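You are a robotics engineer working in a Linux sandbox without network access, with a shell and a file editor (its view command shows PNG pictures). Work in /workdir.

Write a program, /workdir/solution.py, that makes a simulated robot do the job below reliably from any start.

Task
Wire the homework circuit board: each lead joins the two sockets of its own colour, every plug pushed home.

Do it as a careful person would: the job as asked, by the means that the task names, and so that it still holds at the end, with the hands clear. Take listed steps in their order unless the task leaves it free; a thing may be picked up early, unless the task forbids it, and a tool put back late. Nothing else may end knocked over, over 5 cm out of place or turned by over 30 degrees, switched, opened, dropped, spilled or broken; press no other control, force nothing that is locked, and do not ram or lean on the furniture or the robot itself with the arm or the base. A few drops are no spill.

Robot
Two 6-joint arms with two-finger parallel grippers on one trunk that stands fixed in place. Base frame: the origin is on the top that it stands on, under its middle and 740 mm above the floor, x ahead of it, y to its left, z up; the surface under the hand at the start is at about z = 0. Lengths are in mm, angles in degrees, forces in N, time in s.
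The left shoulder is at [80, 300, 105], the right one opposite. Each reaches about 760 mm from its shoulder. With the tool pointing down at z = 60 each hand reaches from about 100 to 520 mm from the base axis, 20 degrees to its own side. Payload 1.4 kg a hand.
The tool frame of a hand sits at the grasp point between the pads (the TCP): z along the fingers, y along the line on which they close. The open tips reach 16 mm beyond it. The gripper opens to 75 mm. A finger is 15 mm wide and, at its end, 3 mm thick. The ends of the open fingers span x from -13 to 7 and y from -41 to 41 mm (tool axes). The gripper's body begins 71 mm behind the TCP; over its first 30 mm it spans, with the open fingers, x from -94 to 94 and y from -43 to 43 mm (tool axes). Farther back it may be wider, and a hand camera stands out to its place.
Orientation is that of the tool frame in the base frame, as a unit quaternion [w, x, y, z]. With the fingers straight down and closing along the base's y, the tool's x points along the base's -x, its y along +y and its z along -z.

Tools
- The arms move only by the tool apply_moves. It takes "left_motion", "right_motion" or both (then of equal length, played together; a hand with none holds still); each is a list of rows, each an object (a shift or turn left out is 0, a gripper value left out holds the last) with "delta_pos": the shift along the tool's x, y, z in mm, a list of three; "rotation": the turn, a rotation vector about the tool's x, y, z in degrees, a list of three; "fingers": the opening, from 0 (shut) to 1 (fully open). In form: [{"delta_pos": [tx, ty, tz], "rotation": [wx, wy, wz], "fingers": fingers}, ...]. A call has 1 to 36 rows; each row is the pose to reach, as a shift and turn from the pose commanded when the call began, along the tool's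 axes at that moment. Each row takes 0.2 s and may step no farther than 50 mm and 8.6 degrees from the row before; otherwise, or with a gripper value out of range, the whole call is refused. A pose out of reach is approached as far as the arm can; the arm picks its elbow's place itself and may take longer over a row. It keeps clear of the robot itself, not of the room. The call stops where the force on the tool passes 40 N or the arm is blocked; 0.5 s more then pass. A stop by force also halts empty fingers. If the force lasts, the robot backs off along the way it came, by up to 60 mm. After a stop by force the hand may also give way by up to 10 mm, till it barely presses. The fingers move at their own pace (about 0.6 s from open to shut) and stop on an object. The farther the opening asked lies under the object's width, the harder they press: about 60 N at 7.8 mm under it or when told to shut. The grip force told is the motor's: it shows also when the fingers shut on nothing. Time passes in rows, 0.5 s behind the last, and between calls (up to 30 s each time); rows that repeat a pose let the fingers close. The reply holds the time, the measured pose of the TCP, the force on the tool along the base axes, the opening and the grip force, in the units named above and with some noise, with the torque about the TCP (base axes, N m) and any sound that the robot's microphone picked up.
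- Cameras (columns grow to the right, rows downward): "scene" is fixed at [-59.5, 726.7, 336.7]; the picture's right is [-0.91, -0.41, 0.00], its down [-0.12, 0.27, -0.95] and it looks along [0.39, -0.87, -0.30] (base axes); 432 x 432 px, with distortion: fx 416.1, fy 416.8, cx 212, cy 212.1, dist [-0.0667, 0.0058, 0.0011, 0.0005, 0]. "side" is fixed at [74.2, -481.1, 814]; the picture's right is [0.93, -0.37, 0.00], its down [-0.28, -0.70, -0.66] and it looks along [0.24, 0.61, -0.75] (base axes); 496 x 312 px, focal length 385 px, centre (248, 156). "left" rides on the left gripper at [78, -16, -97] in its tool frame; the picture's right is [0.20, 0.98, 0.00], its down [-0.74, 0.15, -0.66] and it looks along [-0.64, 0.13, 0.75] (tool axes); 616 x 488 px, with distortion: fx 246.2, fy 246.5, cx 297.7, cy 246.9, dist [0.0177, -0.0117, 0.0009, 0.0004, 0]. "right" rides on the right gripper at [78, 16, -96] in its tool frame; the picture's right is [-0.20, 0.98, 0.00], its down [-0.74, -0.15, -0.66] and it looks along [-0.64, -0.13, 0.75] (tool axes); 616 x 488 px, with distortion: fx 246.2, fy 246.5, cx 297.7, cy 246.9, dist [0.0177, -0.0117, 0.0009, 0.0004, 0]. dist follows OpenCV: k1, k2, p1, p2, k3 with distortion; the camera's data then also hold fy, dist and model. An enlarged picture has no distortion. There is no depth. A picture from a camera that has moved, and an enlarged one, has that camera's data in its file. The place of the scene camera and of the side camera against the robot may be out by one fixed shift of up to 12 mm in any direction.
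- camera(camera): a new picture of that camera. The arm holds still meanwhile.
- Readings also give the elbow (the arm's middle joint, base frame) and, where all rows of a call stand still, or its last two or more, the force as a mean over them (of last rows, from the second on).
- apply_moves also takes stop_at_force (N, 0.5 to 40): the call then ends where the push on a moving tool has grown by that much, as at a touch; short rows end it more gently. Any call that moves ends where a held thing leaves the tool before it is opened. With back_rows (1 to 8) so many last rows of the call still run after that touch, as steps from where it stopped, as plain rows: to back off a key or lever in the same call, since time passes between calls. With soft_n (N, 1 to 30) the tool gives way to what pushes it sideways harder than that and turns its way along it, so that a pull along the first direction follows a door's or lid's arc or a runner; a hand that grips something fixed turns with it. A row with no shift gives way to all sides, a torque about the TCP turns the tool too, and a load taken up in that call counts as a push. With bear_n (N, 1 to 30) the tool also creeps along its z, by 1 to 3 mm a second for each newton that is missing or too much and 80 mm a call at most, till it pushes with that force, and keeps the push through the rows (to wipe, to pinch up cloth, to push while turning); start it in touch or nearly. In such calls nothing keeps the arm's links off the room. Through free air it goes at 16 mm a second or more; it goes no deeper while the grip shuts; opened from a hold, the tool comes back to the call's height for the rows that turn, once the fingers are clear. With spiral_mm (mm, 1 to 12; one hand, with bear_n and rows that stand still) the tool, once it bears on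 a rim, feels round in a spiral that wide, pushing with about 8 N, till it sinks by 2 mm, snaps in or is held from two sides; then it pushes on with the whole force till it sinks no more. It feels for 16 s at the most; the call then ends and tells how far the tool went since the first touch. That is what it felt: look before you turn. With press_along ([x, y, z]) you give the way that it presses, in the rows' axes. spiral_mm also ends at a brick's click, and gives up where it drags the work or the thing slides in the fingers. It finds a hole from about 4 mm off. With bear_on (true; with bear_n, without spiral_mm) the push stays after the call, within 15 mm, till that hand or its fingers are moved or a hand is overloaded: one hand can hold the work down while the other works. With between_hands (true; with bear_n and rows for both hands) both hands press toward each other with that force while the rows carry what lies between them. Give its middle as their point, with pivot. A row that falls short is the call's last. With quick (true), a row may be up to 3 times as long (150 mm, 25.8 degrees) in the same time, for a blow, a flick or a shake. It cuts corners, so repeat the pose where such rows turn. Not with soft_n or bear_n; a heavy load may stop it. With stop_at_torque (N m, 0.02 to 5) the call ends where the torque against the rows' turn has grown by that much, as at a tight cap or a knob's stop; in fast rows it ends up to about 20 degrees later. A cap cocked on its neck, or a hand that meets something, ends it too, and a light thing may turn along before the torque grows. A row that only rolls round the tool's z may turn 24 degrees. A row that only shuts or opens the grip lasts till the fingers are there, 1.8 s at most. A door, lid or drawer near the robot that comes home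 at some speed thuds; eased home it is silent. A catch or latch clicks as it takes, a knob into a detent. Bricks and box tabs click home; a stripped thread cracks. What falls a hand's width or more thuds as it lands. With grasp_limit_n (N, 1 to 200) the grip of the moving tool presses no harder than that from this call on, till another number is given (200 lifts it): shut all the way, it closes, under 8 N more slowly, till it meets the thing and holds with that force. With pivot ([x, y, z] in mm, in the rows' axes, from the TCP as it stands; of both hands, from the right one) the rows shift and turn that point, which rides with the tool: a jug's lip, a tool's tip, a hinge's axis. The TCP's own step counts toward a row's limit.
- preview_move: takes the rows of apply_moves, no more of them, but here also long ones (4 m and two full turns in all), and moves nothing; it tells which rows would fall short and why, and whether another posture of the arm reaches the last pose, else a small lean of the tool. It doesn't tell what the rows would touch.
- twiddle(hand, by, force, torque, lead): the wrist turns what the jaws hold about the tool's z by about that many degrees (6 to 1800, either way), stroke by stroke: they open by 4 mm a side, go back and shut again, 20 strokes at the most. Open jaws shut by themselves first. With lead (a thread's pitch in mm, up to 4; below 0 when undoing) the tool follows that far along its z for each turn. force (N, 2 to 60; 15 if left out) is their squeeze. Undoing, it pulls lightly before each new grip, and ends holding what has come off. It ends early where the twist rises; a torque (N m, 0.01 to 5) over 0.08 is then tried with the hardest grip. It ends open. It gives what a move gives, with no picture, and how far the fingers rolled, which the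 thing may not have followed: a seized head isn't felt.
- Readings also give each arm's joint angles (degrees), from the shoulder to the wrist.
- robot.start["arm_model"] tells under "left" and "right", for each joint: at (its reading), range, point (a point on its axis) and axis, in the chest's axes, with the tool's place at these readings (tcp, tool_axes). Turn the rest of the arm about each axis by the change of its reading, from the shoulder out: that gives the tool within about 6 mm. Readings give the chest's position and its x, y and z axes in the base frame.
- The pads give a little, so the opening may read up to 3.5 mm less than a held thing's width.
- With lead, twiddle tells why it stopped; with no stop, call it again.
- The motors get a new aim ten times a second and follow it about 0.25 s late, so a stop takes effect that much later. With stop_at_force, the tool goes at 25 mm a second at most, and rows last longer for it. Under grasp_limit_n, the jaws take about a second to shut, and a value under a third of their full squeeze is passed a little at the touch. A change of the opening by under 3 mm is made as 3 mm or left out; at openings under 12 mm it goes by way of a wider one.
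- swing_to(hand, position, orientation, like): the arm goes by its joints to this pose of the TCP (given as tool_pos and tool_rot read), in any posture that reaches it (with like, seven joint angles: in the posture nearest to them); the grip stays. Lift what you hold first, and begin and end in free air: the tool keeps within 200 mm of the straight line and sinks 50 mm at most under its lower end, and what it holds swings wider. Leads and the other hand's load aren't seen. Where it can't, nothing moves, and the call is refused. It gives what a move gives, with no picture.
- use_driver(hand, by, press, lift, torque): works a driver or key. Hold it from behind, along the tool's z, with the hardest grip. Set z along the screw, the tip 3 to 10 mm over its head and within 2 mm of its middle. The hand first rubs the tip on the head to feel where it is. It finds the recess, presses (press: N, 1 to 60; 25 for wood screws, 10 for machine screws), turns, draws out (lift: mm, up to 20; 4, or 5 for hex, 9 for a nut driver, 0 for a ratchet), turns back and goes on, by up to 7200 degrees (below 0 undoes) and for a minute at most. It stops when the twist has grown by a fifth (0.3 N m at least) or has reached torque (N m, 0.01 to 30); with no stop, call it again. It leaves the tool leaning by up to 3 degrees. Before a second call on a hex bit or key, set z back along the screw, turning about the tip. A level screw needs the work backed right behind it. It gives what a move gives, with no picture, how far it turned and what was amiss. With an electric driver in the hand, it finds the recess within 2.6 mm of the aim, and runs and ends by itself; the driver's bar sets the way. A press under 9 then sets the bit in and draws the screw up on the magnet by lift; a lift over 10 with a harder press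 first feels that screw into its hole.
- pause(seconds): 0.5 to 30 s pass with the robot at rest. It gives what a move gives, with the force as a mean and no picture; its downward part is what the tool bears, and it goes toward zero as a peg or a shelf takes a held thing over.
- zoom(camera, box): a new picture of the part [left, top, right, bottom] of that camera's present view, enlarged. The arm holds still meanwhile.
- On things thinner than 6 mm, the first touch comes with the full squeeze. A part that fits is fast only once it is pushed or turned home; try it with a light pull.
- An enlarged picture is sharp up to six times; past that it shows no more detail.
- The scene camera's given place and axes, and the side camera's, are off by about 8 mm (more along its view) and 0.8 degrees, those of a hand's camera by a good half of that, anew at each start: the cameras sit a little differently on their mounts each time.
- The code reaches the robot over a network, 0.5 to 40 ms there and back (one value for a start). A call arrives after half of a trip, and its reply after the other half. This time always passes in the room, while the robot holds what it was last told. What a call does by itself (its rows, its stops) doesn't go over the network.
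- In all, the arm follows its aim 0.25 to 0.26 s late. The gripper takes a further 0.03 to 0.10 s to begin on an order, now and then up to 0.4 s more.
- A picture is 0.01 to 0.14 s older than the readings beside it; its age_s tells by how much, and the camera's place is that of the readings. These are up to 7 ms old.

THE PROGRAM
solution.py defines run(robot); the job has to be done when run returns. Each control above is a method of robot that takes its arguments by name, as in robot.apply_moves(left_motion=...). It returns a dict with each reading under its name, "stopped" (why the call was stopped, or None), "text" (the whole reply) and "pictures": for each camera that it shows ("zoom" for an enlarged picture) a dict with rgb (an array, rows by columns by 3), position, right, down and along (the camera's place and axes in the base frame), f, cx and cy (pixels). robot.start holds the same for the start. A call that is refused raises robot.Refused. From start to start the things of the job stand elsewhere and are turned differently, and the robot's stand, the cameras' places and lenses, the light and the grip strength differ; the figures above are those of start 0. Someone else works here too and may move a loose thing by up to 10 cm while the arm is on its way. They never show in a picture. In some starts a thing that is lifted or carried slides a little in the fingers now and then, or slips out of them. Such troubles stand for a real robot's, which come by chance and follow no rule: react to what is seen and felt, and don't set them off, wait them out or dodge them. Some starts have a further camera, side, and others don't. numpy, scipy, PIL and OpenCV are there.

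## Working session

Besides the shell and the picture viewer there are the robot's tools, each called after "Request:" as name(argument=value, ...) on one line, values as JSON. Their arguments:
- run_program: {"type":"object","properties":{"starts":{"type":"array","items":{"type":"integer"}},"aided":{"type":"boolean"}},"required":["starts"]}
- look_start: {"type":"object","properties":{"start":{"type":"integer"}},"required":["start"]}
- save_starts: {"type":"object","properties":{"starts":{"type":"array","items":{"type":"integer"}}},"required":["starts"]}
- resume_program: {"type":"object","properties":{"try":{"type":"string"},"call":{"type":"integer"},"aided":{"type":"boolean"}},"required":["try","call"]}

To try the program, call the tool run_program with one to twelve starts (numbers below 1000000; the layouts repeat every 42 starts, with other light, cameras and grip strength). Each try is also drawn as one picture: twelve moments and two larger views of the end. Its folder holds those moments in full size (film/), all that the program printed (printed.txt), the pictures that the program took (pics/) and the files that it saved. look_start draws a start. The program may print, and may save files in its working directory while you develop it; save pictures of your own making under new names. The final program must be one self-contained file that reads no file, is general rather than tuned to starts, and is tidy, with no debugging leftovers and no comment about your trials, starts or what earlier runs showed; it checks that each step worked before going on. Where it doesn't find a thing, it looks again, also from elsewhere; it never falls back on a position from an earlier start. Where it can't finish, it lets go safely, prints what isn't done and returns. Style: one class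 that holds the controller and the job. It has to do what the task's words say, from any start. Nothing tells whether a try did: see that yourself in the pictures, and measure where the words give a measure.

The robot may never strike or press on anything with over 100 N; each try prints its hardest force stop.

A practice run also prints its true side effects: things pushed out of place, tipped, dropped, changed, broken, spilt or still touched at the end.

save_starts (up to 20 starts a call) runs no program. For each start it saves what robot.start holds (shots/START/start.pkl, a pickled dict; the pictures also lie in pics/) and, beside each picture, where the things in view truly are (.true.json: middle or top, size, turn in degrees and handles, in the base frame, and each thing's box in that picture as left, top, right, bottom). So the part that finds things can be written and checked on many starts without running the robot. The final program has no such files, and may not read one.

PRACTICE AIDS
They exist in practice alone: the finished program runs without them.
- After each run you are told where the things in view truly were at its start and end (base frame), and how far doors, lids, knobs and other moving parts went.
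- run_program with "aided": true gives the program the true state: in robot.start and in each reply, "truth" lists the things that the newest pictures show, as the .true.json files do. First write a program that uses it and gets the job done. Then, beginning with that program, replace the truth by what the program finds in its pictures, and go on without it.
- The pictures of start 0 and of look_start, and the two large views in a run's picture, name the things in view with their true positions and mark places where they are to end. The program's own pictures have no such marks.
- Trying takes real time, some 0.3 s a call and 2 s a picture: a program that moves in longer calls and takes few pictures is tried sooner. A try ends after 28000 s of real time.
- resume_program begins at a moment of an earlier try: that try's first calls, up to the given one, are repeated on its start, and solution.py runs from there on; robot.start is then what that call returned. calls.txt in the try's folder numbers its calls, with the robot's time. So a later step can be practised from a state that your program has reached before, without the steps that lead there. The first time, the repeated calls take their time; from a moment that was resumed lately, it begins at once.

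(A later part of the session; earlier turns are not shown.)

```bash
cd /workdir && cat src/00_head.py src/20_motion.py
```

```text
"""Wires the homework circuit board: every banana plug goes into a socket of its own colour.

The program calibrates both arms against the printed panel, finds the plugs with the hand
cameras, lays awkward ones down afresh, and pushes each one home under visual guidance.

Frames: all planning is done in the true base frame (mm, degrees). The panel frame has its
origin in the middle of the socket row, x into the board, y to the left and z up. A plug is
described by the middle of its barrel and the unit vector toward its pin.
"""
from types import SimpleNamespace

import cv2
import numpy as np
from scipy.spatial.transform import Rotation


class BoardWirer:
    """The controller of both arms and the wiring job."""

    HANDS = ("left", "right")
    JOINTS = [0, 1, 3, 4, 5, 6]          # the six real joints among the seven that are read
    UP = np.array([0.0, 0.0, 1.0])

    # The panel, from left to right.
    SOCKET_COLOURS = ("yellow", "blue", "red", "black", "red", "yellow", "blue", "black")
    PITCH, DISC_RADIUS, SOCKET_HEIGHT = 41.0, 12.1, 44.0
    FRAME_LINES = (32.2, -37.9)
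    SOCKETS = np.outer(3.5 - np.arange(8), [0.0, PITCH, 0.0])
    PAINT = {"yellow": (190, 150, 25), "blue": (50, 90, 165), "red": (170, 35, 35),
             "black": (50, 48, 45), "panel": (175, 172, 160)}

    # The board and what stands on it as boxes in the panel frame, and bare places on its top.
    BODY = ((0, -170, -80), (100, 170, 37))
    FITTINGS = [((30, 101, 0), (74, 145, 47)), ((39, 110, 0), (65, 136, 81)), ((24, 13, 0), (80, 69, 70)),
                ((30, -57, 0), (74, -25, 55)), ((31, -144, 0), (73, -102, 55))]
    BARE_SPOTS = np.array([(x, y, 36.0) for x, y in ((20, 154), (32, 156), (16, 123), (20, 88), (34, 86), (20, -8),
                                                     (34, -7), (22, -79), (36, -79), (16, -123), (20, -154),
                                                     (32, -156))])

    # A plug along its axis, from the middle of the barrel.
    RADIUS, PIN_RADIUS, FRONT, REAR, TIP = 6.0, 2.0, 14.0, -14.0, 30.0
    CORD_LENGTH, CORD_WIDTH = 400.0, 3.5
    CELL = 1.5                           # of the map of the table

    # The hand, in tool axes.
    FINGER_OUTLINE = np.array([(-29.2, 0, -14), (-6.5, 0, 16), (6, 0, 16),
                               (6, 2.3, 16), (6, 7.2, -10.5), (6, 11.9, -22)])
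    FULL_OPENING = 75.0
    STIFFNESS = np.array([80.0, 80.0, 80.0, 10.0, 10.0, 10.0])     # of the joints, N m per radian

    # The job.
    FEEL_FORCE, HOLD_FORCE, PUSH_FORCES = 3.5, 32.0, (9.0, *range(13, 30, 2))
    PUSH_TILT = 35.0                     # the fingers lean so far, to keep the hand off the board
    APPROACH = (22.0, 20.0)              # a pin comes from so far before and above its socket, over any cord there
    HOME_GAP = 0.6                       # a barrel that is seen no farther off the panel is home
    LEEWAY, MOST_LEEWAY = 14.0, 24.0     # a hand that trails its aim farther in free air is caught on something
    MOST_STEPS, MOST_STRIKES, MOST_SEARCHES = 70, 16, 4

    # Layout of the calibration state: one block for each hand, then the panel's x, y, z, yaw.
    BLOCK = 18
    SPREAD = [2.5] * 6 + [4.0, 4.0, 8.0] + [0.5] * 3 + [0.5] * 3 + [3.5, 3.0, 2.0]
    MID_POSTURE = np.array([0.0, 10.0, 100.0, 55.0, 90.0, 0.0])

    class Trouble(Exception):
        """A step did not work out."""

    def __init__(self, robot):
        self.robot = robot
        self.reading = robot.start
        self.chains = {hand: self.build_chain(hand) for hand in self.HANDS}
        self.mounts = {hand: self.read_mount(hand) for hand in self.HANDS}
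        self.state = np.r_[np.zeros(2 * self.BLOCK + 2), self.SOCKET_HEIGHT, 0.0]
        self.cov = np.diag(np.r_[self.SPREAD, self.SPREAD, 200.0, 200.0, 1.0, 30.0] ** 2)
        self.outline = self.panel_outline()
        self.hull = self.hand_hull()
        self.table_grid = np.stack(np.meshgrid(np.arange(40, 600, self.CELL), np.arange(-345, 470, self.CELL), 0.0,
                                               indexing="ij"), -1)[:, :, 0]
        self.aims = {hand: self.joints(hand) for hand in self.HANDS}
        self.board_known = False
        self.panel_seen = False          # whether the latest look for the panel showed it
        self.vain_searches = 0           # for the board, one after another
        self.seated = set()
        self.hints = []                  # where loose plugs were last seen
        self.mess = np.zeros(self.table_grid.shape[:2], np.float32)
        self.held = None                 # the plug in a hand, in that hand's tool frame
        self.holder = None               # the hand that presses on the board
        self.leeway = {}                 # for the hands that have been among the leads
        self.clicked = False             # whether a plug was heard to go home
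        self.gaps = {}                   # how far the plugs in the sockets were seen to stand off
        self.calibrated = set()
        self.failed_holds = {hand: np.zeros(len(self.BARE_SPOTS)) for hand in self.HANDS}
        self.repeats = [0] * len(self.SOCKETS)
        self.setbacks = dict.fromkeys(self.SOCKET_COLOURS, 0)        # failed steps with each lead
        self.strikes = dict.fromkeys(self.SOCKET_COLOURS, 0)         # those since its last good step
        self.dice = np.random.default_rng(0)

    # ------------------------------------------------------------------ clearance

    @staticmethod
    def hand_hull():
        """Balls round the hand as rows of x, y, z, radius and the side of the finger that carries them."""
        finger = [(3, 1.5, 13, 2), (-3, 1.5, 13, 2), (2, 3, 2, 4), (-15, 3, 2, 4), (0, 5, -12, 6),
                  (-16, 5, -12, 6), (-29, 5, -12, 6), (-3, 9, -28, 9), (-24, 9, -28, 9), (-43, 9, -28, 9),
                  (-8, 13, -47, 14), (-36, 16, -47, 14), (-62, 22, -45, 12), (-82, 30, -55, 12)]
        balls = [(x, side * y, z, r, side) for x, y, z, r in finger for side in (-1, 1)]
        balls += [(x, y, -82, 19, 0) for x in (-12, -44, -76) for y in (-32, 0, 32)]
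        balls += [(-44, 0, z, 34, 0) for z in (-120, -165, -205, -240)]
        balls += [(10, 0, -125, 16, 0), (45, 0, -115, 20, 0), (84, -14, -103, 17, 0), (84, 14, -103, 17, 0)]
        return np.array(balls, float)

    def hull_points(self, pos, rot, opening):
        local = self.hull[:, :3] + np.multiply.outer(np.multiply.outer(opening, self.hull[:, 4]), [0, 0.5, 0])
        return np.asarray(pos)[..., None, :] + local @ np.swapaxes(rot, -1, -2)

    @staticmethod
    def box_distance(points, low, high):
        outside = np.maximum(np.asarray(low) - points, points - np.asarray(high))
        return np.linalg.norm(np.maximum(outside, 0), axis=-1) + np.minimum(outside.max(-1), 0)

    def foot_distance(self, points):
        """Distance from points to the pole in the robot's middle and to the feet of its arms."""
        gaps = [self.box_distance(points, (-45, -45, -50), (45, 45, 900))]
        for chain in self.chains.values():
            foot = chain.points[0] * (1, 1, 0)
            gaps.append(self.box_distance(points, foot - (60, 45, 50), foot + (45, 45, 150)))
        return np.min(gaps, axis=0)

    def foot_gap(self, pos, rot):
        return (self.foot_distance(self.hull_points(pos, rot, 25.0)) - self.hull[:, 3]).min(-1)

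    def obstacle_distance(self, points, body=True):
        """Distance from points to the board, the things on it, the plugs in it, the robot's feet and their plates."""
        gaps = [self.foot_distance(points)]
        gaps += [self.box_distance(points - chain.points[0] * (1, 1, 0), (-40, -102, -50), (38, 102, 12))
                 for chain in self.chains.values()]
        if self.board_known:
            origin, axes = self.panel()
            local = (points - origin) @ axes
            boxes = [self.BODY] * body + self.FITTINGS + self.plug_boxes()
            gaps += [self.box_distance(local, low, high) for low, high in boxes]
        return np.min(gaps, axis=0)

    def plug_boxes(self):
        return [(self.SOCKETS[i] + (-36, -6, -6), self.SOCKETS[i] + (0, 6, 6)) for i in self.seated]

    def clearance(self, pos, rot, opening, body=True):
        """Room between the hand at these poses and the fixed obstacles."""
        return (self.obstacle_distance(self.hull_points(pos, rot, opening), body) - self.hull[:, 3]).min(-1)

    def arm_balls(self, hand, joints):
        """Centres and radii of balls round a whole arm, with the motor that stands out from its wrist."""
        pos, rot, places, axes = self.true_pose(hand, joints, links=True)
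        steps = np.linspace(0, 1, 6)[:, None]
        links = [places[..., i:i + 1, :] * (1 - steps) + places[..., i + 1:i + 2, :] * steps for i in (1, 2)]
        wrist, shaft = places[..., 4:5, :], axes[..., 4:5, :]
        outward = shaft * np.sign(((wrist - places[..., 5:, :]) * shaft).sum(-1, keepdims=True))
        centres = np.concatenate([self.hull_points(pos, rot, 30.0), *links, wrist + [[0], [38]] * outward], -2)
        return centres, np.r_[self.hull[:, 3] + 4, [45.0] * 12, 38.0, 38.0]

    def arm_gap(self, hand, joints, other_joints=None):
        """Room between one arm at these joint angles and the other arm, by default where it stands."""
        other = self.other(hand)
        mine, radii = self.arm_balls(hand, joints)
        theirs, their_radii = self.arm_balls(other, self.joints(other) if other_joints is None else other_joints)
        gaps = np.linalg.norm(mine[..., None, :] - theirs, axis=-1) - radii[:, None] - their_radii
        return gaps.min((-1, -2))

    # ------------------------------------------------------------------ motion

    def command(self, name, **arguments):
        """Calls one of the robot's controls and gives its reply."""
        try:
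            return getattr(self.robot, name)(**arguments)
        except self.robot.Refused as refusal:
            raise self.Trouble(f"{name} was refused: {refusal}") from refusal

    def send(self, hand, rows, **options):
        """Plays rows with one hand and keeps the readings. Gives why the move was stopped, or None."""
        self.reading = self.command("apply_moves", **{hand + "_motion": rows}, **options)
        self.clicked |= "snap" in str(self.reading.get("heard"))
        if self.reading["stopped"]:
            self.aims[hand] = self.joints(hand)
        return self.reading["stopped"]

    def sample_path(self, hand, route, stride):
        """Joint angles along a route, at most a stride (mm) and a lawful turn apart."""
        path = []
        for start, end in zip(route, route[1:]):
            fine = np.linspace(start, end, 21)
            pos, rot = self.forward(hand, fine)
            shift = np.linalg.norm(np.diff(pos, axis=0), axis=1).max() * 20
            turn = np.linalg.norm(self.turn_vector(rot[1:] @ np.swapaxes(rot[:-1], 1, 2)), axis=1).max() * 20
            count = int(np.ceil(max(shift / stride, turn / min(7.5, stride / 3), 1)))
            path += list(np.linspace(start, end, count + 1)[1:]) + [end]
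        return np.array(path[:-1])

    def rows(self, hand, path, last):
        """Postures as rows of a move, counted from a posture that stands for the present aim."""
        origin, axes = self.forward(hand, last)
        pos, rot = self.forward(hand, path)
        return [{"delta_pos": shift.tolist(), "rotation": turn.tolist()}
                for shift, turn in zip((pos - origin) @ axes, self.turn_vector(axes.T @ rot))]

    def play(self, hand, path, last, opening=None):
        for first in range(0, len(path), 22):
            chunk = path[first:first + 22]
            rows = self.rows(hand, chunk, last)
            if opening is not None:
                rows[0]["fingers"] = opening / self.FULL_OPENING
            if self.send(hand, rows):
                raise self.Trouble(f"the {hand} hand was {self.reading['stopped']}")
            last = self.aims[hand] = chunk[-1]

    def permitted(self, hand, pos, rot):
        """Whether the robot, which keeps its arms off its own body, lets a hand come down to a pose."""
        if self.foot_gap(pos, rot) > 70:
            return True
        start, goal = self.joints(hand), self.solve(hand, pos - 4 * self.UP, rot)[0]
        path = np.vstack([np.linspace(start, self.raised(hand, goal, 150.0, 0.0), 6)[1:], goal])
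        try:
            return "body" not in self.robot.preview_move(**{hand + "_motion": self.rows(hand, path, start)})["text"]
        except self.robot.Refused:
            return False

    def follow(self, hand, route, stride=35.0, opening=None, start=None):
        """Moves through joint-space waypoints, by default counted from where the arm is read to be."""
        start = self.joints(hand) if start is None else start
        self.play(hand, self.sample_path(hand, [start] + list(route), stride), start, opening)

    def move(self, hand, pos, rot, stride=15.0, opening=None, start=None):
        """A short, direct move to a true pose."""
        joints, room = self.solve(hand, pos, rot)
        if room < -20:
            raise self.Trouble(f"the {hand} hand cannot reach {np.round(pos)}")
        limits = self.chains[hand].limits
        self.follow(hand, [np.clip(joints, limits[:, 0] + 0.5, limits[:, 1] - 0.5)], stride, opening, start)

    def within_reach(self, hand, pos, rot):
        """This place for the tool, or one a little toward the shoulder where the arm would be too short."""
        inward = self.unit((self.chains[hand].points[0] - pos) * (1, 1, 0))
        places = pos + np.outer((0, 4, 8, 15), inward)
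        return places[np.argmax(self.solve(hand, places, np.array([rot] * len(places)))[1] > 0.5)]

    def lift_off(self, hand, by):
        """Shifts a hand out of touch without turning it."""
        pos, rot = self.pose(hand)
        self.move(hand, self.within_reach(hand, pos + by, rot), rot, start=self.aims[hand])
        self.aims[hand] = self.joints(hand)

    def exert(self, hand, force=(0.0, 0.0, 0.0), point=(0.0, 0.0, 0.0), goal=None):
        """Aims the soft joints so that at a posture, by default the present one, the hand exerts this force."""
        goal = self.joints(hand) if goal is None else goal
        aim = goal + self.strain(hand, goal, np.array(force), np.array(point))
        self.follow(hand, [aim], stride=12.0, start=self.aims[hand])

    def lag(self, hand):
        """Where the tool is, from where it is aimed."""
        return self.read_pose(hand)[0] - self.forward(hand, self.aims[hand])[0]

    def relax(self, hand):
        """Takes the load off a hand where it stands."""
        for _ in range(2):
            if np.linalg.norm(self.lag(hand)) > 4.0:
                self.exert(hand)

    def raised(self, hand, joints, height, retreat):
        """A posture like this one, drawn back from the board and at least so high, with the elbow still bent."""
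        chain, (pos, rot) = self.chains[hand], self.true_pose(hand, joints)
        pos = np.r_[pos[:2], max(pos[2], height)] - retreat * self.panel()[1][:, 0]
        inward = self.unit((chain.points[0] - pos) * (1, 1, 0))
        for lifted, room in zip(*self.solve(hand, pos + np.outer((0, 15, 30, 50), inward), np.array([rot] * 4))):
            if room > -60 and lifted[2] > 30:
                return np.clip(lifted, chain.limits[:, 0] + 2, chain.limits[:, 1] - 2)
        return joints

    def route_to(self, hand, goal, lowest, opening=None):
        """Joint-space waypoints that reach a posture clear of everything, or None."""
        start, opening = self.joints(hand), self.width(hand) if opening is None else opening
        best, best_room = None, -np.inf
        for height in (lowest, 110.0, 150.0, 180.0):
            for back_out, back_in in ((0, 0), (50, 0), (0, 50), (50, 50), (110, 110), (-50, -50), (-90, -90)):
                route = [self.raised(hand, start, height, back_out), self.raised(hand, goal, height, back_in), goal]
                path = np.vstack([start, self.sample_path(hand, [start] + route, 12.0)])
                pos, rot = self.true_pose(hand, path)
                above = (self.hull_points(pos, rot, opening)[..., 2] - self.hull[:, 3]).min(-1) - 12
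                gaps = np.minimum(self.clearance(pos, rot, opening), self.arm_gap(hand, path))
                if self.held and self.held.hand == hand:
                    gaps = np.minimum(gaps, self.obstacle_distance(pos + rot @ self.tip(self.held)))
                # Near its two ends the path need not be clearer than these ends are.
                ends = [np.linalg.norm(pos - pos[i], axis=1) + 2 * np.abs(path - path[i]).max(1) for i in (0, -1)]
                room = min((gap - np.minimum.reduce([np.full(len(path), wanted), gap[0] - 2 + 0.1 * ends[0],
                                                     gap[-1] - 2 + 0.1 * ends[1]])).min()
                           for gap, wanted in ((gaps, 22.0), (above, 14.0)))
                if room >= 0:
                    return route
                if room > best_room:
                    best, best_room = route, room
        return best if best_room > -10 else None

    def glide(self, hand, route, stride, opening):
        """Follows a route through free air. A hand that has been among the leads goes in stages, and back if held."""
        start = self.joints(hand)
        path = np.vstack([start, self.sample_path(hand, [start] + route, stride)])
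        way = np.cumsum(np.linalg.norm(np.diff(self.forward(hand, path)[0], axis=0), axis=1))
        stages = way // 60 * (hand in self.leeway)
        for stage in np.unique(stages):
            rows = 1 + np.flatnonzero(stages == stage)
            self.play(hand, path[rows], path[rows[0] - 1], opening)
            if np.linalg.norm(self.lag(hand)) > self.leeway.get(hand, np.inf):
                self.leeway[hand] = min(self.leeway[hand] + 4.0, self.MOST_LEEWAY)
                self.play(hand, path[rows[-1] - 1::-1], path[rows[-1]])
                self.aims[hand] = self.joints(hand)
                raise self.Trouble(f"something holds the {hand} hand back")

    def snagged(self, hand):
        return self.leeway.get(hand, 0.0) > self.LEEWAY

    def travel(self, hand, pos, rot, lowest=60.0, stride=35.0, opening=None):
        """Goes to a true pose by way of free air."""
        goal, room = self.solve(hand, self.within_reach(hand, pos, rot), rot)
        route = self.route_to(hand, goal, lowest, opening) if room > 0 else None
        if route is None:
            raise self.Trouble(f"no free way for the {hand} hand to {np.round(pos)}")
        self.glide(hand, route, stride, opening)

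    def set_jaws(self, hand, opening, limit=200.0):
        """Moves the fingers, which press no harder than a limit. Gives the opening that they come to."""
        self.send(hand, [{"fingers": opening / self.FULL_OPENING}] * 2, grasp_limit_n=limit)
        return self.width(hand)

    def parking(self, hand):
        side = 1 if hand == "left" else -1
        return np.array([270.0, side * 400.0, 190.0]), self.attitude(side * 20, 20)

    def parked(self, hand):
        return np.linalg.norm(self.pose(hand)[0] - self.parking(hand)[0]) < 30

    def park(self, hand):
        """Takes a hand out to its own side."""
        if not self.parked(hand):
            self.travel(hand, *self.parking(hand), lowest=110.0, stride=45.0)
            self.leeway.pop(hand, None)
```

```bash
cd /workdir && cat src/70_plan.py
```

```text
    # ------------------------------------------------------------------ planning

    def free_sockets(self, colour):
        return [i for i, name in enumerate(self.SOCKET_COLOURS) if name == colour and i not in self.seated]

    def lead_in_fingers(self, tilt):
        """How far the middle of a gripped barrel should lie ahead of the TCP."""
        return 2.5 + 0.25 * np.clip(tilt, -15.0, self.PUSH_TILT)

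    @staticmethod
    def grasp(hand, colour, centre, axis, source=None):
        """A plug in a hand's tool frame, how it was taken, the edges seen of it since and the socket it is in."""
        return SimpleNamespace(hand=hand, colour=colour, centre=centre, axis=axis, taken_axis=axis, edges=[],
                               index=None, source=source)

    def usual_grip(self, hand, colour):
        """A plug as it is taken for pushing."""
        rot = self.attitude(0, self.PUSH_TILT)
        centre = (self.lead_in_fingers(self.PUSH_TILT), 0, self.RADIUS - self.fingertip_depth(rot)) @ rot
        return self.grasp(hand, colour, centre, rot[0])

    def socket_pose(self, grip, socket, gap, roll, dip=0.0):
        """The tool's pose with the pin of a held plug a gap in front of a socket, dipping by an angle."""
        axes = self.panel()[1]
        rot = self.attitude(self.state[-1], np.degrees(np.arctan2(grip.axis[2], -grip.axis[0])), roll)
        rot = self.turn(dip * axes[:, 1]) @ self.align(rot @ grip.axis, axes[:, 0]) @ rot
        return socket - gap * axes[:, 0] - rot @ self.tip(grip), rot

    def hold_options(self, hand):
        """All the ways in which a hand can press on a bare place of the board's top."""
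        origin, axes = self.panel()
        spot, heading, tilt = self.combinations(range(len(self.BARE_SPOTS)), range(-120, 121, 15), range(4, 61, 8))
        spot, rot, corner = spot.astype(int), self.attitude(heading, tilt), self.FINGER_OUTLINE[2]
        pos = origin + self.BARE_SPOTS[spot] @ axes.T - rot @ corner
        gap = self.clearance(pos, rot, 0.0, body=False)
        good = (gap > 6) & (self.clearance(pos + 8 * self.UP, rot, 0.0) > 4)
        spot, tilt, pos, rot, gap = spot[good], tilt[good], pos[good], rot[good], gap[good]
        joints, room = self.solve(hand, pos, rot)
        force = np.minimum(self.strength(hand, joints, -rot[:, 2], corner), self.HOLD_FORCE)
        loaded = joints + self.strain(hand, joints, -force[:, None] * rot[:, 2], corner)
        room = np.minimum.reduce([room, self.room(hand, loaded), self.solve(hand, pos + 50 * self.UP, rot)[1] + 2])
        cost = ((self.HOLD_FORCE - force) / 5 + tilt / 90 + np.maximum(12 - room, 0) / 10 + np.maximum(12 - gap, 0) / 5
                - self.BARE_SPOTS[spot, 0] / 30 + np.maximum(40 - joints[:, 4], 0) / 20
                + 2 * self.failed_holds[hand][spot])
        good = room > 3
        return SimpleNamespace(hand=hand, spot=spot[good], rot=rot[good], joints=joints[good], loaded=loaded[good],
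                               force=force[good], cost=cost[good])

    def plan_push(self, grip, index, holds):
        """The best way for one hand to push a plug into a socket while the other holds the board, or None."""
        hand, best = grip.hand, None
        under = self.socket(index) - 25 * self.panel()[1][:, 0]
        overhang = sum(max(70 - np.linalg.norm((hint.centre - under)[:2]), 0) for hint in self.hints) / 10
        for roll in (0.0, -15.0, 15.0, -30.0, 30.0):
            poses = [self.socket_pose(grip, self.socket(index) + rise * self.UP, gap, roll)
                     for gap, rise in ((self.FRONT - self.TIP, 0.0), self.APPROACH, (25.0, 0.0))]
            joints, room = self.solve(hand, *map(np.array, zip(*poses)))
            loaded = joints[0] + self.strain(hand, joints[0], 22.0 * grip.axis, self.tip(grip))
            room = min(room.min(), self.room(hand, loaded))
            if room < 3 or self.clearance(*poses[0], 12.0) < -4 or not len(holds.cost):
                continue
            gaps = np.min([self.arm_gap(holds.hand, mine, theirs) for mine, theirs in
                           ((holds.joints, joints[0]), (holds.joints, joints[1]), (holds.loaded, loaded))], axis=0)
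            costs = (holds.cost + np.abs(self.BARE_SPOTS[holds.spot, 1] - self.SOCKETS[index, 1]) / 60 + abs(roll) / 40
                     + np.maximum(45 - gaps, 0) / 10 + max(12 - room, 0) / 6 + np.where(gaps > 18, 0, np.inf))
            choice = costs.argmin()
            if costs[choice] < (best.cost if best else np.inf):
                best = SimpleNamespace(hand=hand, index=index, roll=roll, cost=costs[choice], holder=holds.hand,
                                       spot=holds.spot[choice], rot=holds.rot[choice], force=holds.force[choice],
                                       overhang=overhang)
        return best

    def plan_pushes(self, colour):
        """For each hand that can do it, its best push into a free socket of a colour."""
        pushes = {}
        for hand in self.HANDS:
            holds = self.hold_options(self.other(hand))
            plans = [self.plan_push(self.usual_grip(hand, colour), index, holds) for index in self.free_sockets(colour)]
            if any(plans):
                pushes[hand] = min(filter(None, plans), key=lambda plan: plan.cost)
        return pushes

    def fingertip_depth(self, rot, opening=0.0):
        """How far the lowest fingertip lies under the TCP."""
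        return opening / 2 * np.abs(rot[..., 2, 1]) - (rot[..., 2, :] @ self.FINGER_OUTLINE[:3].T).min(-1)

    def grip_pose(self, centre, heading, tilt, ahead, roll=0.0, opening=0.0):
        """The tool's pose round a lying barrel, with a fingertip on the table."""
        rot = self.attitude(heading, tilt, roll)
        height = self.fingertip_depth(rot, opening)
        aside = (self.RADIUS - height) * np.tan(np.radians(roll))
        pos = (centre - np.asarray(ahead)[..., None] * self.towards(heading)
               + aside[..., None] * self.towards(heading + 90))
        pos[..., 2] = height
        return pos, rot

    def grip_cost(self, hand, pos, rot, opening, least_gap):
        """How cramped the joints and the hand are at these grip poses and above them; infinite where too much so."""
        room = np.minimum(self.solve(hand, pos, rot)[1], self.solve(hand, pos + 45 * self.UP, rot)[1])
        gap = np.minimum(self.clearance(pos, rot, opening), self.clearance(pos + 45 * self.UP, rot, opening))
        above = (self.hull_points(pos, rot, opening)[..., 2] - self.hull[:, 3])[..., self.hull[:, 2] < -40].min(-1)
        costs = (np.maximum(10 - room, 0) / 6 + np.maximum(10 - gap, 0) / 4
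                 + np.maximum(45 - self.foot_gap(pos, rot), 0) / 20)
        return np.where((room > 3) & (gap > least_gap) & (above > 8), costs, np.inf)

    def crowding(self, plug, pos, rot, opening):
        """How much of the table that the fingertips land on and sweep is taken up by other things."""
        along, across = self.combinations(np.linspace(-2, 6, 5), (-1, -0.85, -0.7, -0.55, 0.55, 0.7, 0.85, 1))
        corner = (pos + rot @ self.FINGER_OUTLINE[2]) * (1, 1, 0) + 2 * self.UP
        side = rot[:, None, :, 1]
        points = (corner[:, None] + along[:, None] * np.cross(side, self.UP)
                  + np.multiply.outer(opening / 2 + 4, across)[..., None] * side)
        sight = self.unit(plug.view.origin - points)
        own = self.segment_distance(points + sight * (4 / sight[..., 2:]), plug, -22, 14) < 7.5
        levels = np.max([self.level(plug.view, colour, points)[0] for colour in plug.view.maps], axis=0)
        return np.where(own, 0, levels).mean(-1)

    def plan_grips(self, plug, hand, odd):
        """The ways in which a hand can take a loose plug, the best first. Odd ones are askew, or lean far."""
        if odd:
            choices = (-25, -12, 2, 12, 22, 35, 44), 0, (19,), (-40, -20, 0, 20, 40), (-20, 0, 20)
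        else:
            choices = (2, 12, 22, 30, 35, 40), (-3, 0, 2), (19, 25), 0, 0
        flip, tilt, offset, width, skew, roll = self.combinations((0, 180), *choices)
        heading, ahead = self.bearing(plug.axis) + flip + skew, self.lead_in_fingers(tilt) + offset
        opening = width + 0.4 * np.abs(skew)
        pos, rot = self.grip_pose(plug.centre, heading, tilt, ahead, roll, opening)
        lean = tilt - np.degrees(np.arcsin(plug.axis[2]))
        direct = (flip == 0) & (lean + 1.5 * offset >= 30) & (lean < 46) & (not odd)
        costs = (self.grip_cost(hand, pos, rot, opening, 2.0) + 8 * self.crowding(plug, pos, rot, opening)
                 + np.abs(offset) / 10 + (width < 25) * 0.3 + np.abs(skew) / 40 + np.abs(roll) / 20
                 + np.where(direct, np.abs(lean - self.PUSH_TILT) / 15, np.abs(tilt) / 40)
                 + self.dice.random(len(tilt)) * min(self.setbacks[plug.colour], 4) / 2)
        return [SimpleNamespace(hand=hand, plug=plug, flip=flip[i], skew=skew[i], tilt=tilt[i], roll=roll[i],
                                ahead=ahead[i], opening=opening[i], pose=(pos[i], rot[i]), direct=direct[i],
                                cost=costs[i], landing=None) for i in np.argsort(costs) if np.isfinite(costs[i])]

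    def clutter(self, points):
        """The cost of laying a plug at these points for the leads near them."""
        taken = cv2.dilate(np.uint8(self.mess > 0.4), np.ones((3, 3)))
        free = np.minimum(cv2.distanceTransform(1 - taken, cv2.DIST_L2, 5), 100) * self.CELL
        return np.maximum(40 - self.sample(free, (points - self.table_grid[0, 0])[:, 1::-1] / self.CELL), 0) / 7

    def beside(self, grip, way=(0.0, 0.0, 0.0)):
        """The pose for laying a thing unturned on a free place near where it was taken, best along a way, or None."""
        distance, bearing = self.combinations((30, 45, 60), range(0, 360, 20))
        shifts = distance[:, None] * self.towards(bearing)
        centre, pos, rot = grip.plug.centre + shifts, grip.pose[0] + shifts, np.array([grip.pose[1]] * len(shifts))
        costs = (self.grip_cost(grip.hand, pos, rot, 25.0, 2.0) + self.clutter(centre) + distance / 40
                 + np.maximum(65 - self.obstacle_distance(centre), 0) / 15 + self.dice.random(len(shifts))
                 - shifts @ way / 12)
        return (pos[costs.argmin()], grip.pose[1]) if np.isfinite(costs.min()) else None

    def landings(self, plug, pushes, goal=None):
        """Free places and headings for a plug, from which a hand can take it for pushing, with their costs."""
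        x, y, heading = self.combinations(range(150, 520, 35), range(-270, 430, 35), range(-120, 121, 20))
        centre = np.stack([x, y, 0 * x + self.RADIUS], -1)
        origin, axes = self.panel()
        good = (self.obstacle_distance(centre) > 65) & ((centre - origin) @ axes[:, 0] < -40)
        for index in self.seated:
            if self.SOCKET_COLOURS[index] == plug.colour:
                good &= np.linalg.norm(centre - self.socket(index), axis=1) < 0.75 * self.CORD_LENGTH
        centre, heading = centre[good], heading[good]
        costs = np.full(len(heading), np.inf)
        for hand, push in pushes.items():
            poses = [self.grip_pose(centre, heading + spring, self.PUSH_TILT, 10.0) for spring in (-25, 25)]
            room = np.min([np.minimum(self.solve(hand, *pose)[1], self.foot_gap(*pose) / 3) for pose in poses], axis=0)
            costs = np.minimum(costs, np.where(room > 0, np.maximum(14 - room, 0) / 6 + push.cost / 3, np.inf))
        good = np.isfinite(costs)
        goal, scale = (plug.centre, 120) if goal is None else (goal, 25)
        costs += self.clutter(centre) + np.linalg.norm(centre - goal, axis=1) / scale
        return centre[good], heading[good], costs[good]

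    def plan_landing(self, grip, landings):
        """Completes a grip with the best place where the hand can lay the plug down. Gives whether there is one."""
        centre, heading, costs = landings
        if not len(costs):
            return False
        turn = self.wrap(heading - self.bearing(grip.plug.axis))
        heading = heading + np.clip(0.2 * turn, -20, 20)        # the cord springs part of the way back
        pos, rot = self.grip_pose(centre, heading + grip.flip, grip.tilt, grip.ahead)
        costs = (costs + np.abs(turn) / 90 + self.grip_cost(grip.hand, pos, rot, 25.0, 15.0)
                 + self.dice.random(len(costs)) * min(self.setbacks[grip.plug.colour], 4) / 2)
        for best in np.argsort(costs)[:8]:
            if np.isfinite(costs[best]) and self.permitted(grip.hand, pos[best], rot[best]):
                grip.landing, grip.cost = (pos[best], rot[best]), grip.cost + costs[best]
                return True
        return False

    def first_permitted(self, grips):
        """The first grip, of a few with different attitudes, that the robot lets its hand come down to."""
        tried = set()
        for grip in grips:
            attitude = grip.hand, id(grip.plug), grip.flip, grip.skew, grip.tilt, grip.roll
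            if attitude not in tried and len(tried) < 12:
                tried.add(attitude)
                if self.permitted(grip.hand, *grip.pose):
                    return grip
        return None

    def plan(self, plugs):
        """The best grip on one of these plugs: to push it in, or to lay it down afresh where that keeps failing."""
        colour = plugs[0].colour
        pushes, landings, possible = self.plan_pushes(colour), {}, []
        if not pushes:
            raise self.Trouble(f"no hand can reach a free {colour} socket")
        for odd in (False, True):
            lists = [self.plan_grips(plug, hand, odd) for plug in plugs for hand in self.HANDS]
            direct = [grip for grips in lists for grip in grips if grip.direct and grip.hand in pushes]
            best = self.first_permitted(sorted(direct, key=lambda grip: grip.cost + pushes[grip.hand].cost / 3))
            if best and self.strikes[colour] % 5 < 2:
                return best
            for grips, flip in ((grips, flip) for grips in lists for flip in (0, 180)):
                grip = self.first_permitted(grip for grip in grips if grip.flip == flip and not (best and grip.direct))
                if grip and id(grip.plug) not in landings:
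                    landings[id(grip.plug)] = self.landings(grip.plug, pushes)
                if grip and self.plan_landing(grip, landings[id(grip.plug)]):
                    possible.append(grip)
            if best or possible and (odd or self.setbacks[colour] < 2):
                return min(possible, key=lambda grip: grip.cost, default=best)
        return None
```

```bash
cd /workdir && cat src/80_handle.py; diff runs/src_071/70_plan.py src/70_plan.py; diff runs/src_071/90_job.py src/90_job.py
```

```text
    # ------------------------------------------------------------------ handling plugs

    def touch_down(self, hand, pos, rot):
        """Lowers a hand till it rests lightly on what lies at about the height of this pose."""
        self.move(hand, pos - self.UP, rot, stride=8.0)
        for depth in (6.0, 11.0, 16.0):
            height = self.pose(hand)[0][2]
            self.follow(hand, [self.solve(hand, pos - depth * self.UP, rot)[0]], start=self.aims[hand])
            if height - self.pose(hand)[0][2] < 2.5:
                break
        rest = np.r_[pos[:2], self.pose(hand)[0][2]]
        self.follow(hand, [self.solve(hand, rest, rot)[0]], start=self.aims[hand])

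    def pick(self, grip):
        """Takes a loose plug between the fingertips and lifts it."""
        hand, plug, prop = grip.hand, grip.plug, self.prop(grip.plug)

        def pose(centre, height):
            heading = self.bearing(plug.axis) + grip.flip + grip.skew
            pos, rot = self.grip_pose(centre, heading, grip.tilt, grip.ahead, grip.roll, grip.opening)
            return pos + height * self.UP, rot

        self.park(self.other(hand))
        # Upright fingers hide the plug unless they are wide open; leaning ones stay narrow, to gather no leads.
        roomy = [opening for opening in (60.0, 46.0, 34.0) if grip.tilt < 20
                 and min(self.clearance(*pose(plug.centre, height), opening) for height in (45.0, 20.0)) > 10]
        self.travel(hand, *pose(plug.centre, 45.0), lowest=90.0, opening=max(roomy + [grip.opening]))
        view = self.close_look(hand, plug.centre, 45.0)
        seen = (None if prop else self.inspect(view, plug)) or self.retrace(view, plug, 18)
        if abs(seen.axis @ plug.axis) < 0.9:
            raise self.Trouble(f"the {plug.colour} plug does not lie as it was seen")
        seen.axis *= np.sign(seen.axis @ plug.axis)
        plug = seen
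        self.move(hand, *pose(plug.centre, 18.0 + prop), opening=grip.opening)
        view = self.close_look(hand, plug.centre, 32.0)
        plug = self.retrace(view, plug, 7)
        self.hints = [hint for hint in self.hints if np.linalg.norm(hint.centre - plug.centre) > 20]
        # The touch tells how high the table is, and so how far along the line of sight the plug lies.
        centre, sight, table = plug.centre, plug.centre - view.origin, plug.centre[2] - self.RADIUS - prop
        for again in range(3):
            if again:
                self.move(hand, *pose(centre, table + 7.0), stride=8.0, start=self.aims[hand])
            self.touch_down(hand, *pose(centre, table))
            pos, rot = self.pose(hand)
            table = pos[2] - self.fingertip_depth(rot, grip.opening)
            centre = plug.centre + 0.7 * (table + self.RADIUS + prop - plug.centre[2]) * sight / sight[2]
            hindered = np.linalg.norm(self.lag(hand)) > 7.0
            if hindered or np.linalg.norm(pose(centre, table)[0] - pos) < 3.0:
                break
        if prop:
            self.move(hand, *pose(centre, table + prop), stride=8.0)
            pos, rot = self.pose(hand)
        axis = self.unit(plug.axis @ rot * (1, 0, 1))
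        self.held = self.grasp(hand, plug.colour, (centre - pos) @ rot * (1, 0, 1), axis, grip)
        # After many setbacks a doubtful grip is worth a try.
        alone = self.pinch(hand) or self.setbacks[plug.colour] > 6 and self.holds_barrel(hand)
        if alone:
            self.clamp(hand)
        if not self.holds_barrel(hand):
            self.let_go()
            self.expect(plug.colour, centre)
            raise self.Trouble(f"the fingers did not close on the {plug.colour} plug")
        self.lift_off(hand, 45 * self.UP - 10 * self.urgent(plug) * self.panel()[1][:, 0])
        self.check_held()
        if not (alone or grip.landing):
            raise self.Trouble(f"something is caught in the fingers with the {plug.colour} plug")

    def holds_barrel(self, hand):
        return 8.7 < self.width(hand) < 13.0

    def pinch(self, hand):
        """Shuts the jaws gently. Gives whether they hold a barrel alone, which yields less than a cord beside it."""
        self.leeway[hand] = self.LEEWAY
        for again in range(2):          # the first pinch may have to straighten the barrel
            if again:
                self.set_jaws(hand, 17.0)
            light = self.set_jaws(hand, 0.0, 6.0)
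            if light < 1.5 * self.RADIUS or light - self.set_jaws(hand, 0.0, 22.0) < 1.15:
                return self.holds_barrel(hand)
        return False

    def clamp(self, hand):
        """Squeezes a pinched barrel hard. The last opening spares the cord if the barrel slips out."""
        for opening in (0.0, self.CORD_WIDTH):
            self.set_jaws(hand, opening)

    def check_held(self):
        if not self.holds_barrel(self.held.hand):
            raise self.Trouble(f"the {self.held.colour} plug has slipped")

    def expect(self, colour, point):
        """Notes that a plug should lie on the table under a point."""
        self.hints.append(SimpleNamespace(colour=colour, centre=np.r_[point[:2], self.RADIUS], score=2.0))

    def let_go(self):
        """Opens the fingers a little and takes them off the plug."""
        hand, self.held = self.held.hand, None
        self.set_jaws(hand, 24.0)
        self.lift_off(hand, 30 * self.UP - 15 * self.pose(hand)[1][:, 2])

    def lay_down(self, pos, rot):
        """Lays the held plug on the table, with the tool at this pose."""
        grip = self.held
        close = grip.source and np.linalg.norm((pos - grip.source.pose[0])[:2]) < 65
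        self.travel(grip.hand, pos + 35 * self.UP, rot, lowest=0.0 if close else 90.0, stride=25.0)
        self.touch_down(grip.hand, pos, rot)
        self.let_go()
        self.expect(grip.colour, pos + rot @ grip.centre)

    def tug(self, pieces, point):
        """Draws a lead away from a point by one of these pieces of its cord. Gives whether a hand can reach one."""
        grips = [grip for piece in pieces for hand in self.HANDS
                 for grip in self.plan_grips(piece, hand, False) if grip.tilt < 25]
        grips.sort(key=lambda grip: grip.cost + np.linalg.norm(grip.plug.centre - point) / 25)
        grip = self.first_permitted(grips)
        landing = grip and self.beside(grip, self.unit((grip.plug.centre - point) * (1, 1, 0)))
        if not landing:
            return False
        hand, piece, (pos, rot) = grip.hand, grip.plug, grip.pose
        self.park(self.other(hand))
        self.travel(hand, pos + 30 * self.UP, rot, lowest=90.0, opening=grip.opening)
        self.touch_down(hand, pos, rot)
        self.held = self.grasp(hand, piece.colour, (piece.centre - pos) @ rot, piece.axis @ rot, grip)
        self.pinch(hand)
        if not self.CORD_WIDTH - 1.2 < self.width(hand) < self.CORD_WIDTH + 2.2:
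            self.let_go()
            raise self.Trouble(f"the fingers did not close on the {piece.colour} cord")
        self.lay_down(*landing)
        return True

    def draw_out(self, colour, plugs):
        """Draws a plug that cannot be taken into the open by its cord. One that was not found may lie on the board."""
        tails = [SimpleNamespace(colour=colour, centre=plug.centre - 30 * plug.axis, axis=plug.axis, view=plug.view)
                 for plug in plugs[:1] if self.dice.random() < 0.7]
        point = plugs[0].centre if plugs else self.socket(self.free_sockets(colour)[0])
        if not (self.tug(tails, point) or self.tug(self.find_cord(colour, point)[:48:4], point)):
            raise self.Trouble(f"no hand can take the {colour} cord")

    def hold_board(self, push):
        """Presses the board down on the table with the other hand's shut fingers. Gives whether they rest on it."""
        hand, rot, corner, spot = push.holder, push.rot, self.FINGER_OUTLINE[2], self.BARE_SPOTS[push.spot]
        origin, axes = self.panel()
        planned = origin + axes @ spot - rot @ corner
        self.travel(hand, planned + 50 * self.UP, rot, lowest=150.0, opening=0.0)
        self.holder = hand
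        self.locate_socket(push.hand, push.index)
        origin, axes = self.panel()
        pos = origin + axes @ spot - rot @ corner
        if np.linalg.norm(pos - planned) > 10:
            return False
        self.move(hand, pos + 22 * self.UP, rot)
        self.touch_down(hand, pos, rot)
        rest = self.joints(hand)
        for share in (0.4, 0.7, 1.0):
            self.exert(hand, -share * push.force * rot[2], corner, rest)
            now, rot_now = self.pose(hand)
            tip = (now + rot_now @ corner - origin) @ axes
            near = min(self.box_distance(tip * (1, 1, 0) + 45 * self.UP, *box) for box in self.FITTINGS)
            if not (tip[0] > 4 and abs(tip[1]) < 167 and abs(tip[2] - spot[2]) < 10 + 10 * share and near > 2):
                self.failed_holds[hand][push.spot] += 1
                return False
        return True

    def free_board(self):
        if self.holder:
            hand, self.holder = self.holder, None
            self.relax(hand)
            self.lift_off(hand, 30 * self.UP)
            self.park(hand)

    def locate_socket(self, hand, index):
        """Looks at the panel, which may have been moved, and gives the place and the inward axis of a socket."""
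        view = self.snap(hand)
        self.loosen_panel(3.0, 1.0)
        fit = self.see_panel(view)
        if fit is None:
            raise self.Trouble("the panel is not to be seen")
        return self.seen_socket(view, fit, index), view.axes @ fit.axes[:, 0]

    def offset(self, grip, socket):
        """Where the tip of the held plug is, from a socket, in the panel's axes."""
        pos, rot = self.pose(grip.hand)
        return (pos + rot @ self.tip(grip) - socket) @ self.panel()[1]

    def pin_aims(self, push, places, force, leans=(0.0, 0.0, 0.0)):
        """Joint aims that press the tip of the held plug along its axis with a force, at these places and leans."""
        grip = self.held
        places, leans = np.broadcast_arrays(places, leans)
        rot = self.socket_pose(grip, places, 0.0, push.roll)[1]
        rot = self.turn(leans) @ self.align(rot @ grip.axis, push.inward) @ rot
        joints = self.solve(grip.hand, places - rot @ self.tip(grip), rot)[0]
        return joints + self.strain(grip.hand, joints, force * grip.axis, self.tip(grip))

    def spiral(self, radius, count, phase=0.0):
        """Vectors in the panel's plane that circle in from a radius to nothing."""
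        angles = phase + 0.62 * np.arange(count)
        circle = np.stack([0 * angles, np.cos(angles), np.sin(angles)], -1) @ self.panel()[1].T
        return np.linspace(radius, 0, count)[:, None] * circle

    def bring_to_socket(self):
        """Carries the held plug in front of a free socket of its colour, and gives the plan for pushing it in."""
        grip, hand = self.held, self.held.hand
        self.see_held(grip)
        for _ in range(3):
            holds = self.hold_options(self.other(hand))
            plans = [self.plan_push(grip, index, holds) for index in self.free_sockets(grip.colour)]
            if not any(plans):
                raise self.Trouble(f"the {grip.colour} plug cannot be pushed in as it is held")
            push = min(filter(None, plans), key=lambda plan: plan.cost + plan.overhang)
            planned = self.socket(push.index)
            stands = [self.socket_pose(grip, planned + rise * self.UP, gap, push.roll, dip)
                      for gap, rise, dip in ((70, 22, 30), (55, 22, 30), (45, 20, 35), (45, 20, 20), (30, 20, 0))]
            stand = next((stand for stand in stands if self.solve(hand, *stand)[1] > 3), stands[-1])
            self.travel(hand, *stand, lowest=90.0, stride=25.0)
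            self.check_held()
            slid = self.see_held(grip)
            if np.linalg.norm(self.locate_socket(hand, push.index)[0] - planned) < 10 and slid < 7:
                return push
        raise self.Trouble("the board or the held plug keeps moving")

    def touch_panel(self, push):
        """Sets the pin on the panel just above its socket. Gives the place aimed at and that of the hole."""
        grip, hand = self.held, self.held.hand
        socket = self.socket(push.index)
        for gap, rise, touch in ((*self.APPROACH, False), (13.0, 8.5, True), (13.0, 12.0, True)):
            self.move(hand, *self.socket_pose(grip, socket + rise * self.UP, gap, push.roll), stride=8.0)
            self.check_held()
            self.see_held(grip)
            planned = socket
            socket, push.inward = self.locate_socket(hand, push.index)
            if np.linalg.norm(socket - planned) > 20:
                raise self.Trouble("the board has moved")
            if not touch:
                continue
            place = socket + rise * self.UP
            self.follow(hand, [self.pin_aims(push, place, force) for force in (0.0, self.FEEL_FORCE)], stride=6.0)
            socket, push.inward = self.locate_socket(hand, push.index)
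            depth, _, height = self.offset(grip, socket)
            if depth > 9.0:
                self.draw_back(push, socket)
                raise self.Trouble(f"the pin of the {grip.colour} plug did not meet the panel")
            if depth < 3.5 and height > 2.8 or rise > 10:
                break
            self.draw_back(push, socket)        # the pin may have slipped into the hole: touch higher up
        # The camera tells the tip's direction well but its distance badly; the touch supplies that.
        sight = self.pose(hand)[1] @ (self.tip(grip) - self.camera_in_tool(hand)[0])
        return place, socket + sight / (sight @ push.inward) * depth

    def feel_for_hole(self, push, place, hole):
        """Rubs the pin round on the panel in shrinking spirals till it sinks in. Gives whether it did."""
        grip, axes = self.held, self.panel()[1]
        for radius in (2.5, 4.0, 5.5, 7.0, 9.0):
            place = place - axes @ (self.offset(grip, hole) * (0, 1, 1))
            places = place + self.spiral(radius, 22, radius)
            self.play(grip.hand, self.pin_aims(push, places, self.FEEL_FORCE), self.aims[grip.hand])
            if self.offset(grip, hole)[0] > 2.7:
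                return True
        return False

    def plug_in(self, push):
        """Guides the pin of the held plug into its socket and pushes it home, or as far as it will go."""
        grip = self.held
        for _ in range(2):
            place, hole = self.touch_panel(push)
            if not self.feel_for_hole(push, place, hole):
                self.draw_back(push, hole)
                continue
            grip.index = push.index
            if self.push_home(push, hole) or not self.pull_out(push, hole):
                return
        raise self.Trouble(f"the {grip.colour} plug did not go into its socket")

    def draw_back(self, push, hole):
        """Takes the pin straight back from the panel, or out of its socket."""
        grip, normal = self.held, self.panel()[1][:, 0]
        pos, rot = self.pose(grip.hand)
        tip = pos + rot @ self.tip(grip)
        if self.offset(grip, hole)[0] > 3.0:
            self.follow(grip.hand, [self.pin_aims(push, tip, -4.0)], stride=10.0, start=self.aims[grip.hand])
        self.follow(grip.hand, [self.pin_aims(push, tip - 30 * normal, 0.0)], stride=10.0, start=self.aims[grip.hand])

    def pull_out(self, push, hole, forces=()):
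        """Draws the held plug out of its socket, if need be with these forces. Gives whether it came out."""
        grip = self.held
        place = hole + self.panel()[1] @ self.offset(grip, hole)
        for force in forces:
            if self.offset(grip, hole)[0] > 3.0:
                self.wobble(push, place, -force)
        self.draw_back(push, hole)
        self.check_held()
        self.relax(grip.hand)
        if self.offset(grip, self.locate_socket(grip.hand, push.index)[0])[0] <= 0:
            self.seated.discard(push.index)
            grip.index = None
        return grip.index is None

    def wobble(self, push, place, force):
        """Presses the held plug toward a place with a force, rocking it a little against the friction."""
        hand, aims = self.held.hand, self.pin_aims(push, place, force, self.spiral(2.5, 16, force))
        lead_in = self.sample_path(hand, [self.aims[hand], aims[0]], 12.0)
        self.play(hand, np.vstack([lead_in, aims]), self.aims[hand])

    def push_home(self, push, hole):
        """Pushes the held plug in, harder step by step. Gives whether it went home."""
        grip, hand, full = self.held, self.held.hand, self.TIP - self.FRONT
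        home = hole + self.panel()[1] @ np.r_[full, self.offset(grip, hole)[1:]]
        most = self.strength(hand, self.joints(hand), grip.axis, self.tip(grip))
        self.clicked, depth = False, np.inf
        for force in self.PUSH_FORCES:
            self.wobble(push, home, min(force, most))
            before, depth = depth, self.offset(grip, hole)[0]
            board_slid = depth > full + 0.35 * force + 1.5
            enough = board_slid or force > most or np.linalg.norm(self.reading[hand + "_ft_force"]) > 30
            if enough or self.clicked or depth > before + 7.0:
                break
        if not enough:                  # the snap comes a little before the barrel meets the panel
            self.wobble(push, home, min(force + 1.5, most))
        self.relax(hand)
        if self.clicked:
            return True
        self.see_held(grip)
        miss = self.offset(grip, self.locate_socket(hand, push.index)[0]) - (full, 0, 0)
        return self.holds_barrel(hand) and (np.abs(miss) < (7, 4, 5)).all()

154c154
<     def landings(self, plug, pushes):
---
>     def landings(self, plug, pushes, goal=None):
170c170,171
<         costs += self.clutter(centre) + np.linalg.norm(centre - plug.centre, axis=1) / 120
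---
>         goal, scale = (plug.centre, 120) if goal is None else (goal, 25)
>         costs += self.clutter(centre) + np.linalg.norm(centre - goal, axis=1) / scale
42c42
<         """Takes hold of a plug that stands off its socket, and pushes it home or puts it in afresh."""
---
>         """Takes hold of a plug that stands off its socket, and pushes it home or takes it out to begin afresh."""
65c65,66
<             self.insert()
---
>             self.free_board()
>             self.put_away(True, self.unwinding_place(index))
69a71,76
>     def unwinding_place(self, index):
>         """Where the plug for a socket lies with its cord drawn out from the other socket, so that coils unwind."""
>         colour = self.SOCKET_COLOURS[index]
>         mate = next(i for i, name in enumerate(self.SOCKET_COLOURS) if name == colour and i != index)
>         return self.socket(mate) + 0.75 * self.CORD_LENGTH * self.panel()[1] @ (-0.7, 0.7 * np.sign(mate - index), 0)
> 
99,100c106,107
<     def put_away(self, choosy):
<         """Lays a plug that is still in a hand on the table, if choosy on a free place, or leaves it in its socket."""
---
>     def put_away(self, choosy, goal=None):
>         """Leaves a held plug in its socket or lays it on the table, if choosy on a free place, best near a goal."""
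120c127
<             self.plan_landing(grip, self.landings(plug, self.plan_pushes(held.colour)))
---
>             self.plan_landing(grip, self.landings(plug, self.plan_pushes(held.colour), goal))
202c209
<                 if self.step():
---
>                 if self.vain_searches == self.MOST_SEARCHES or self.step():
```

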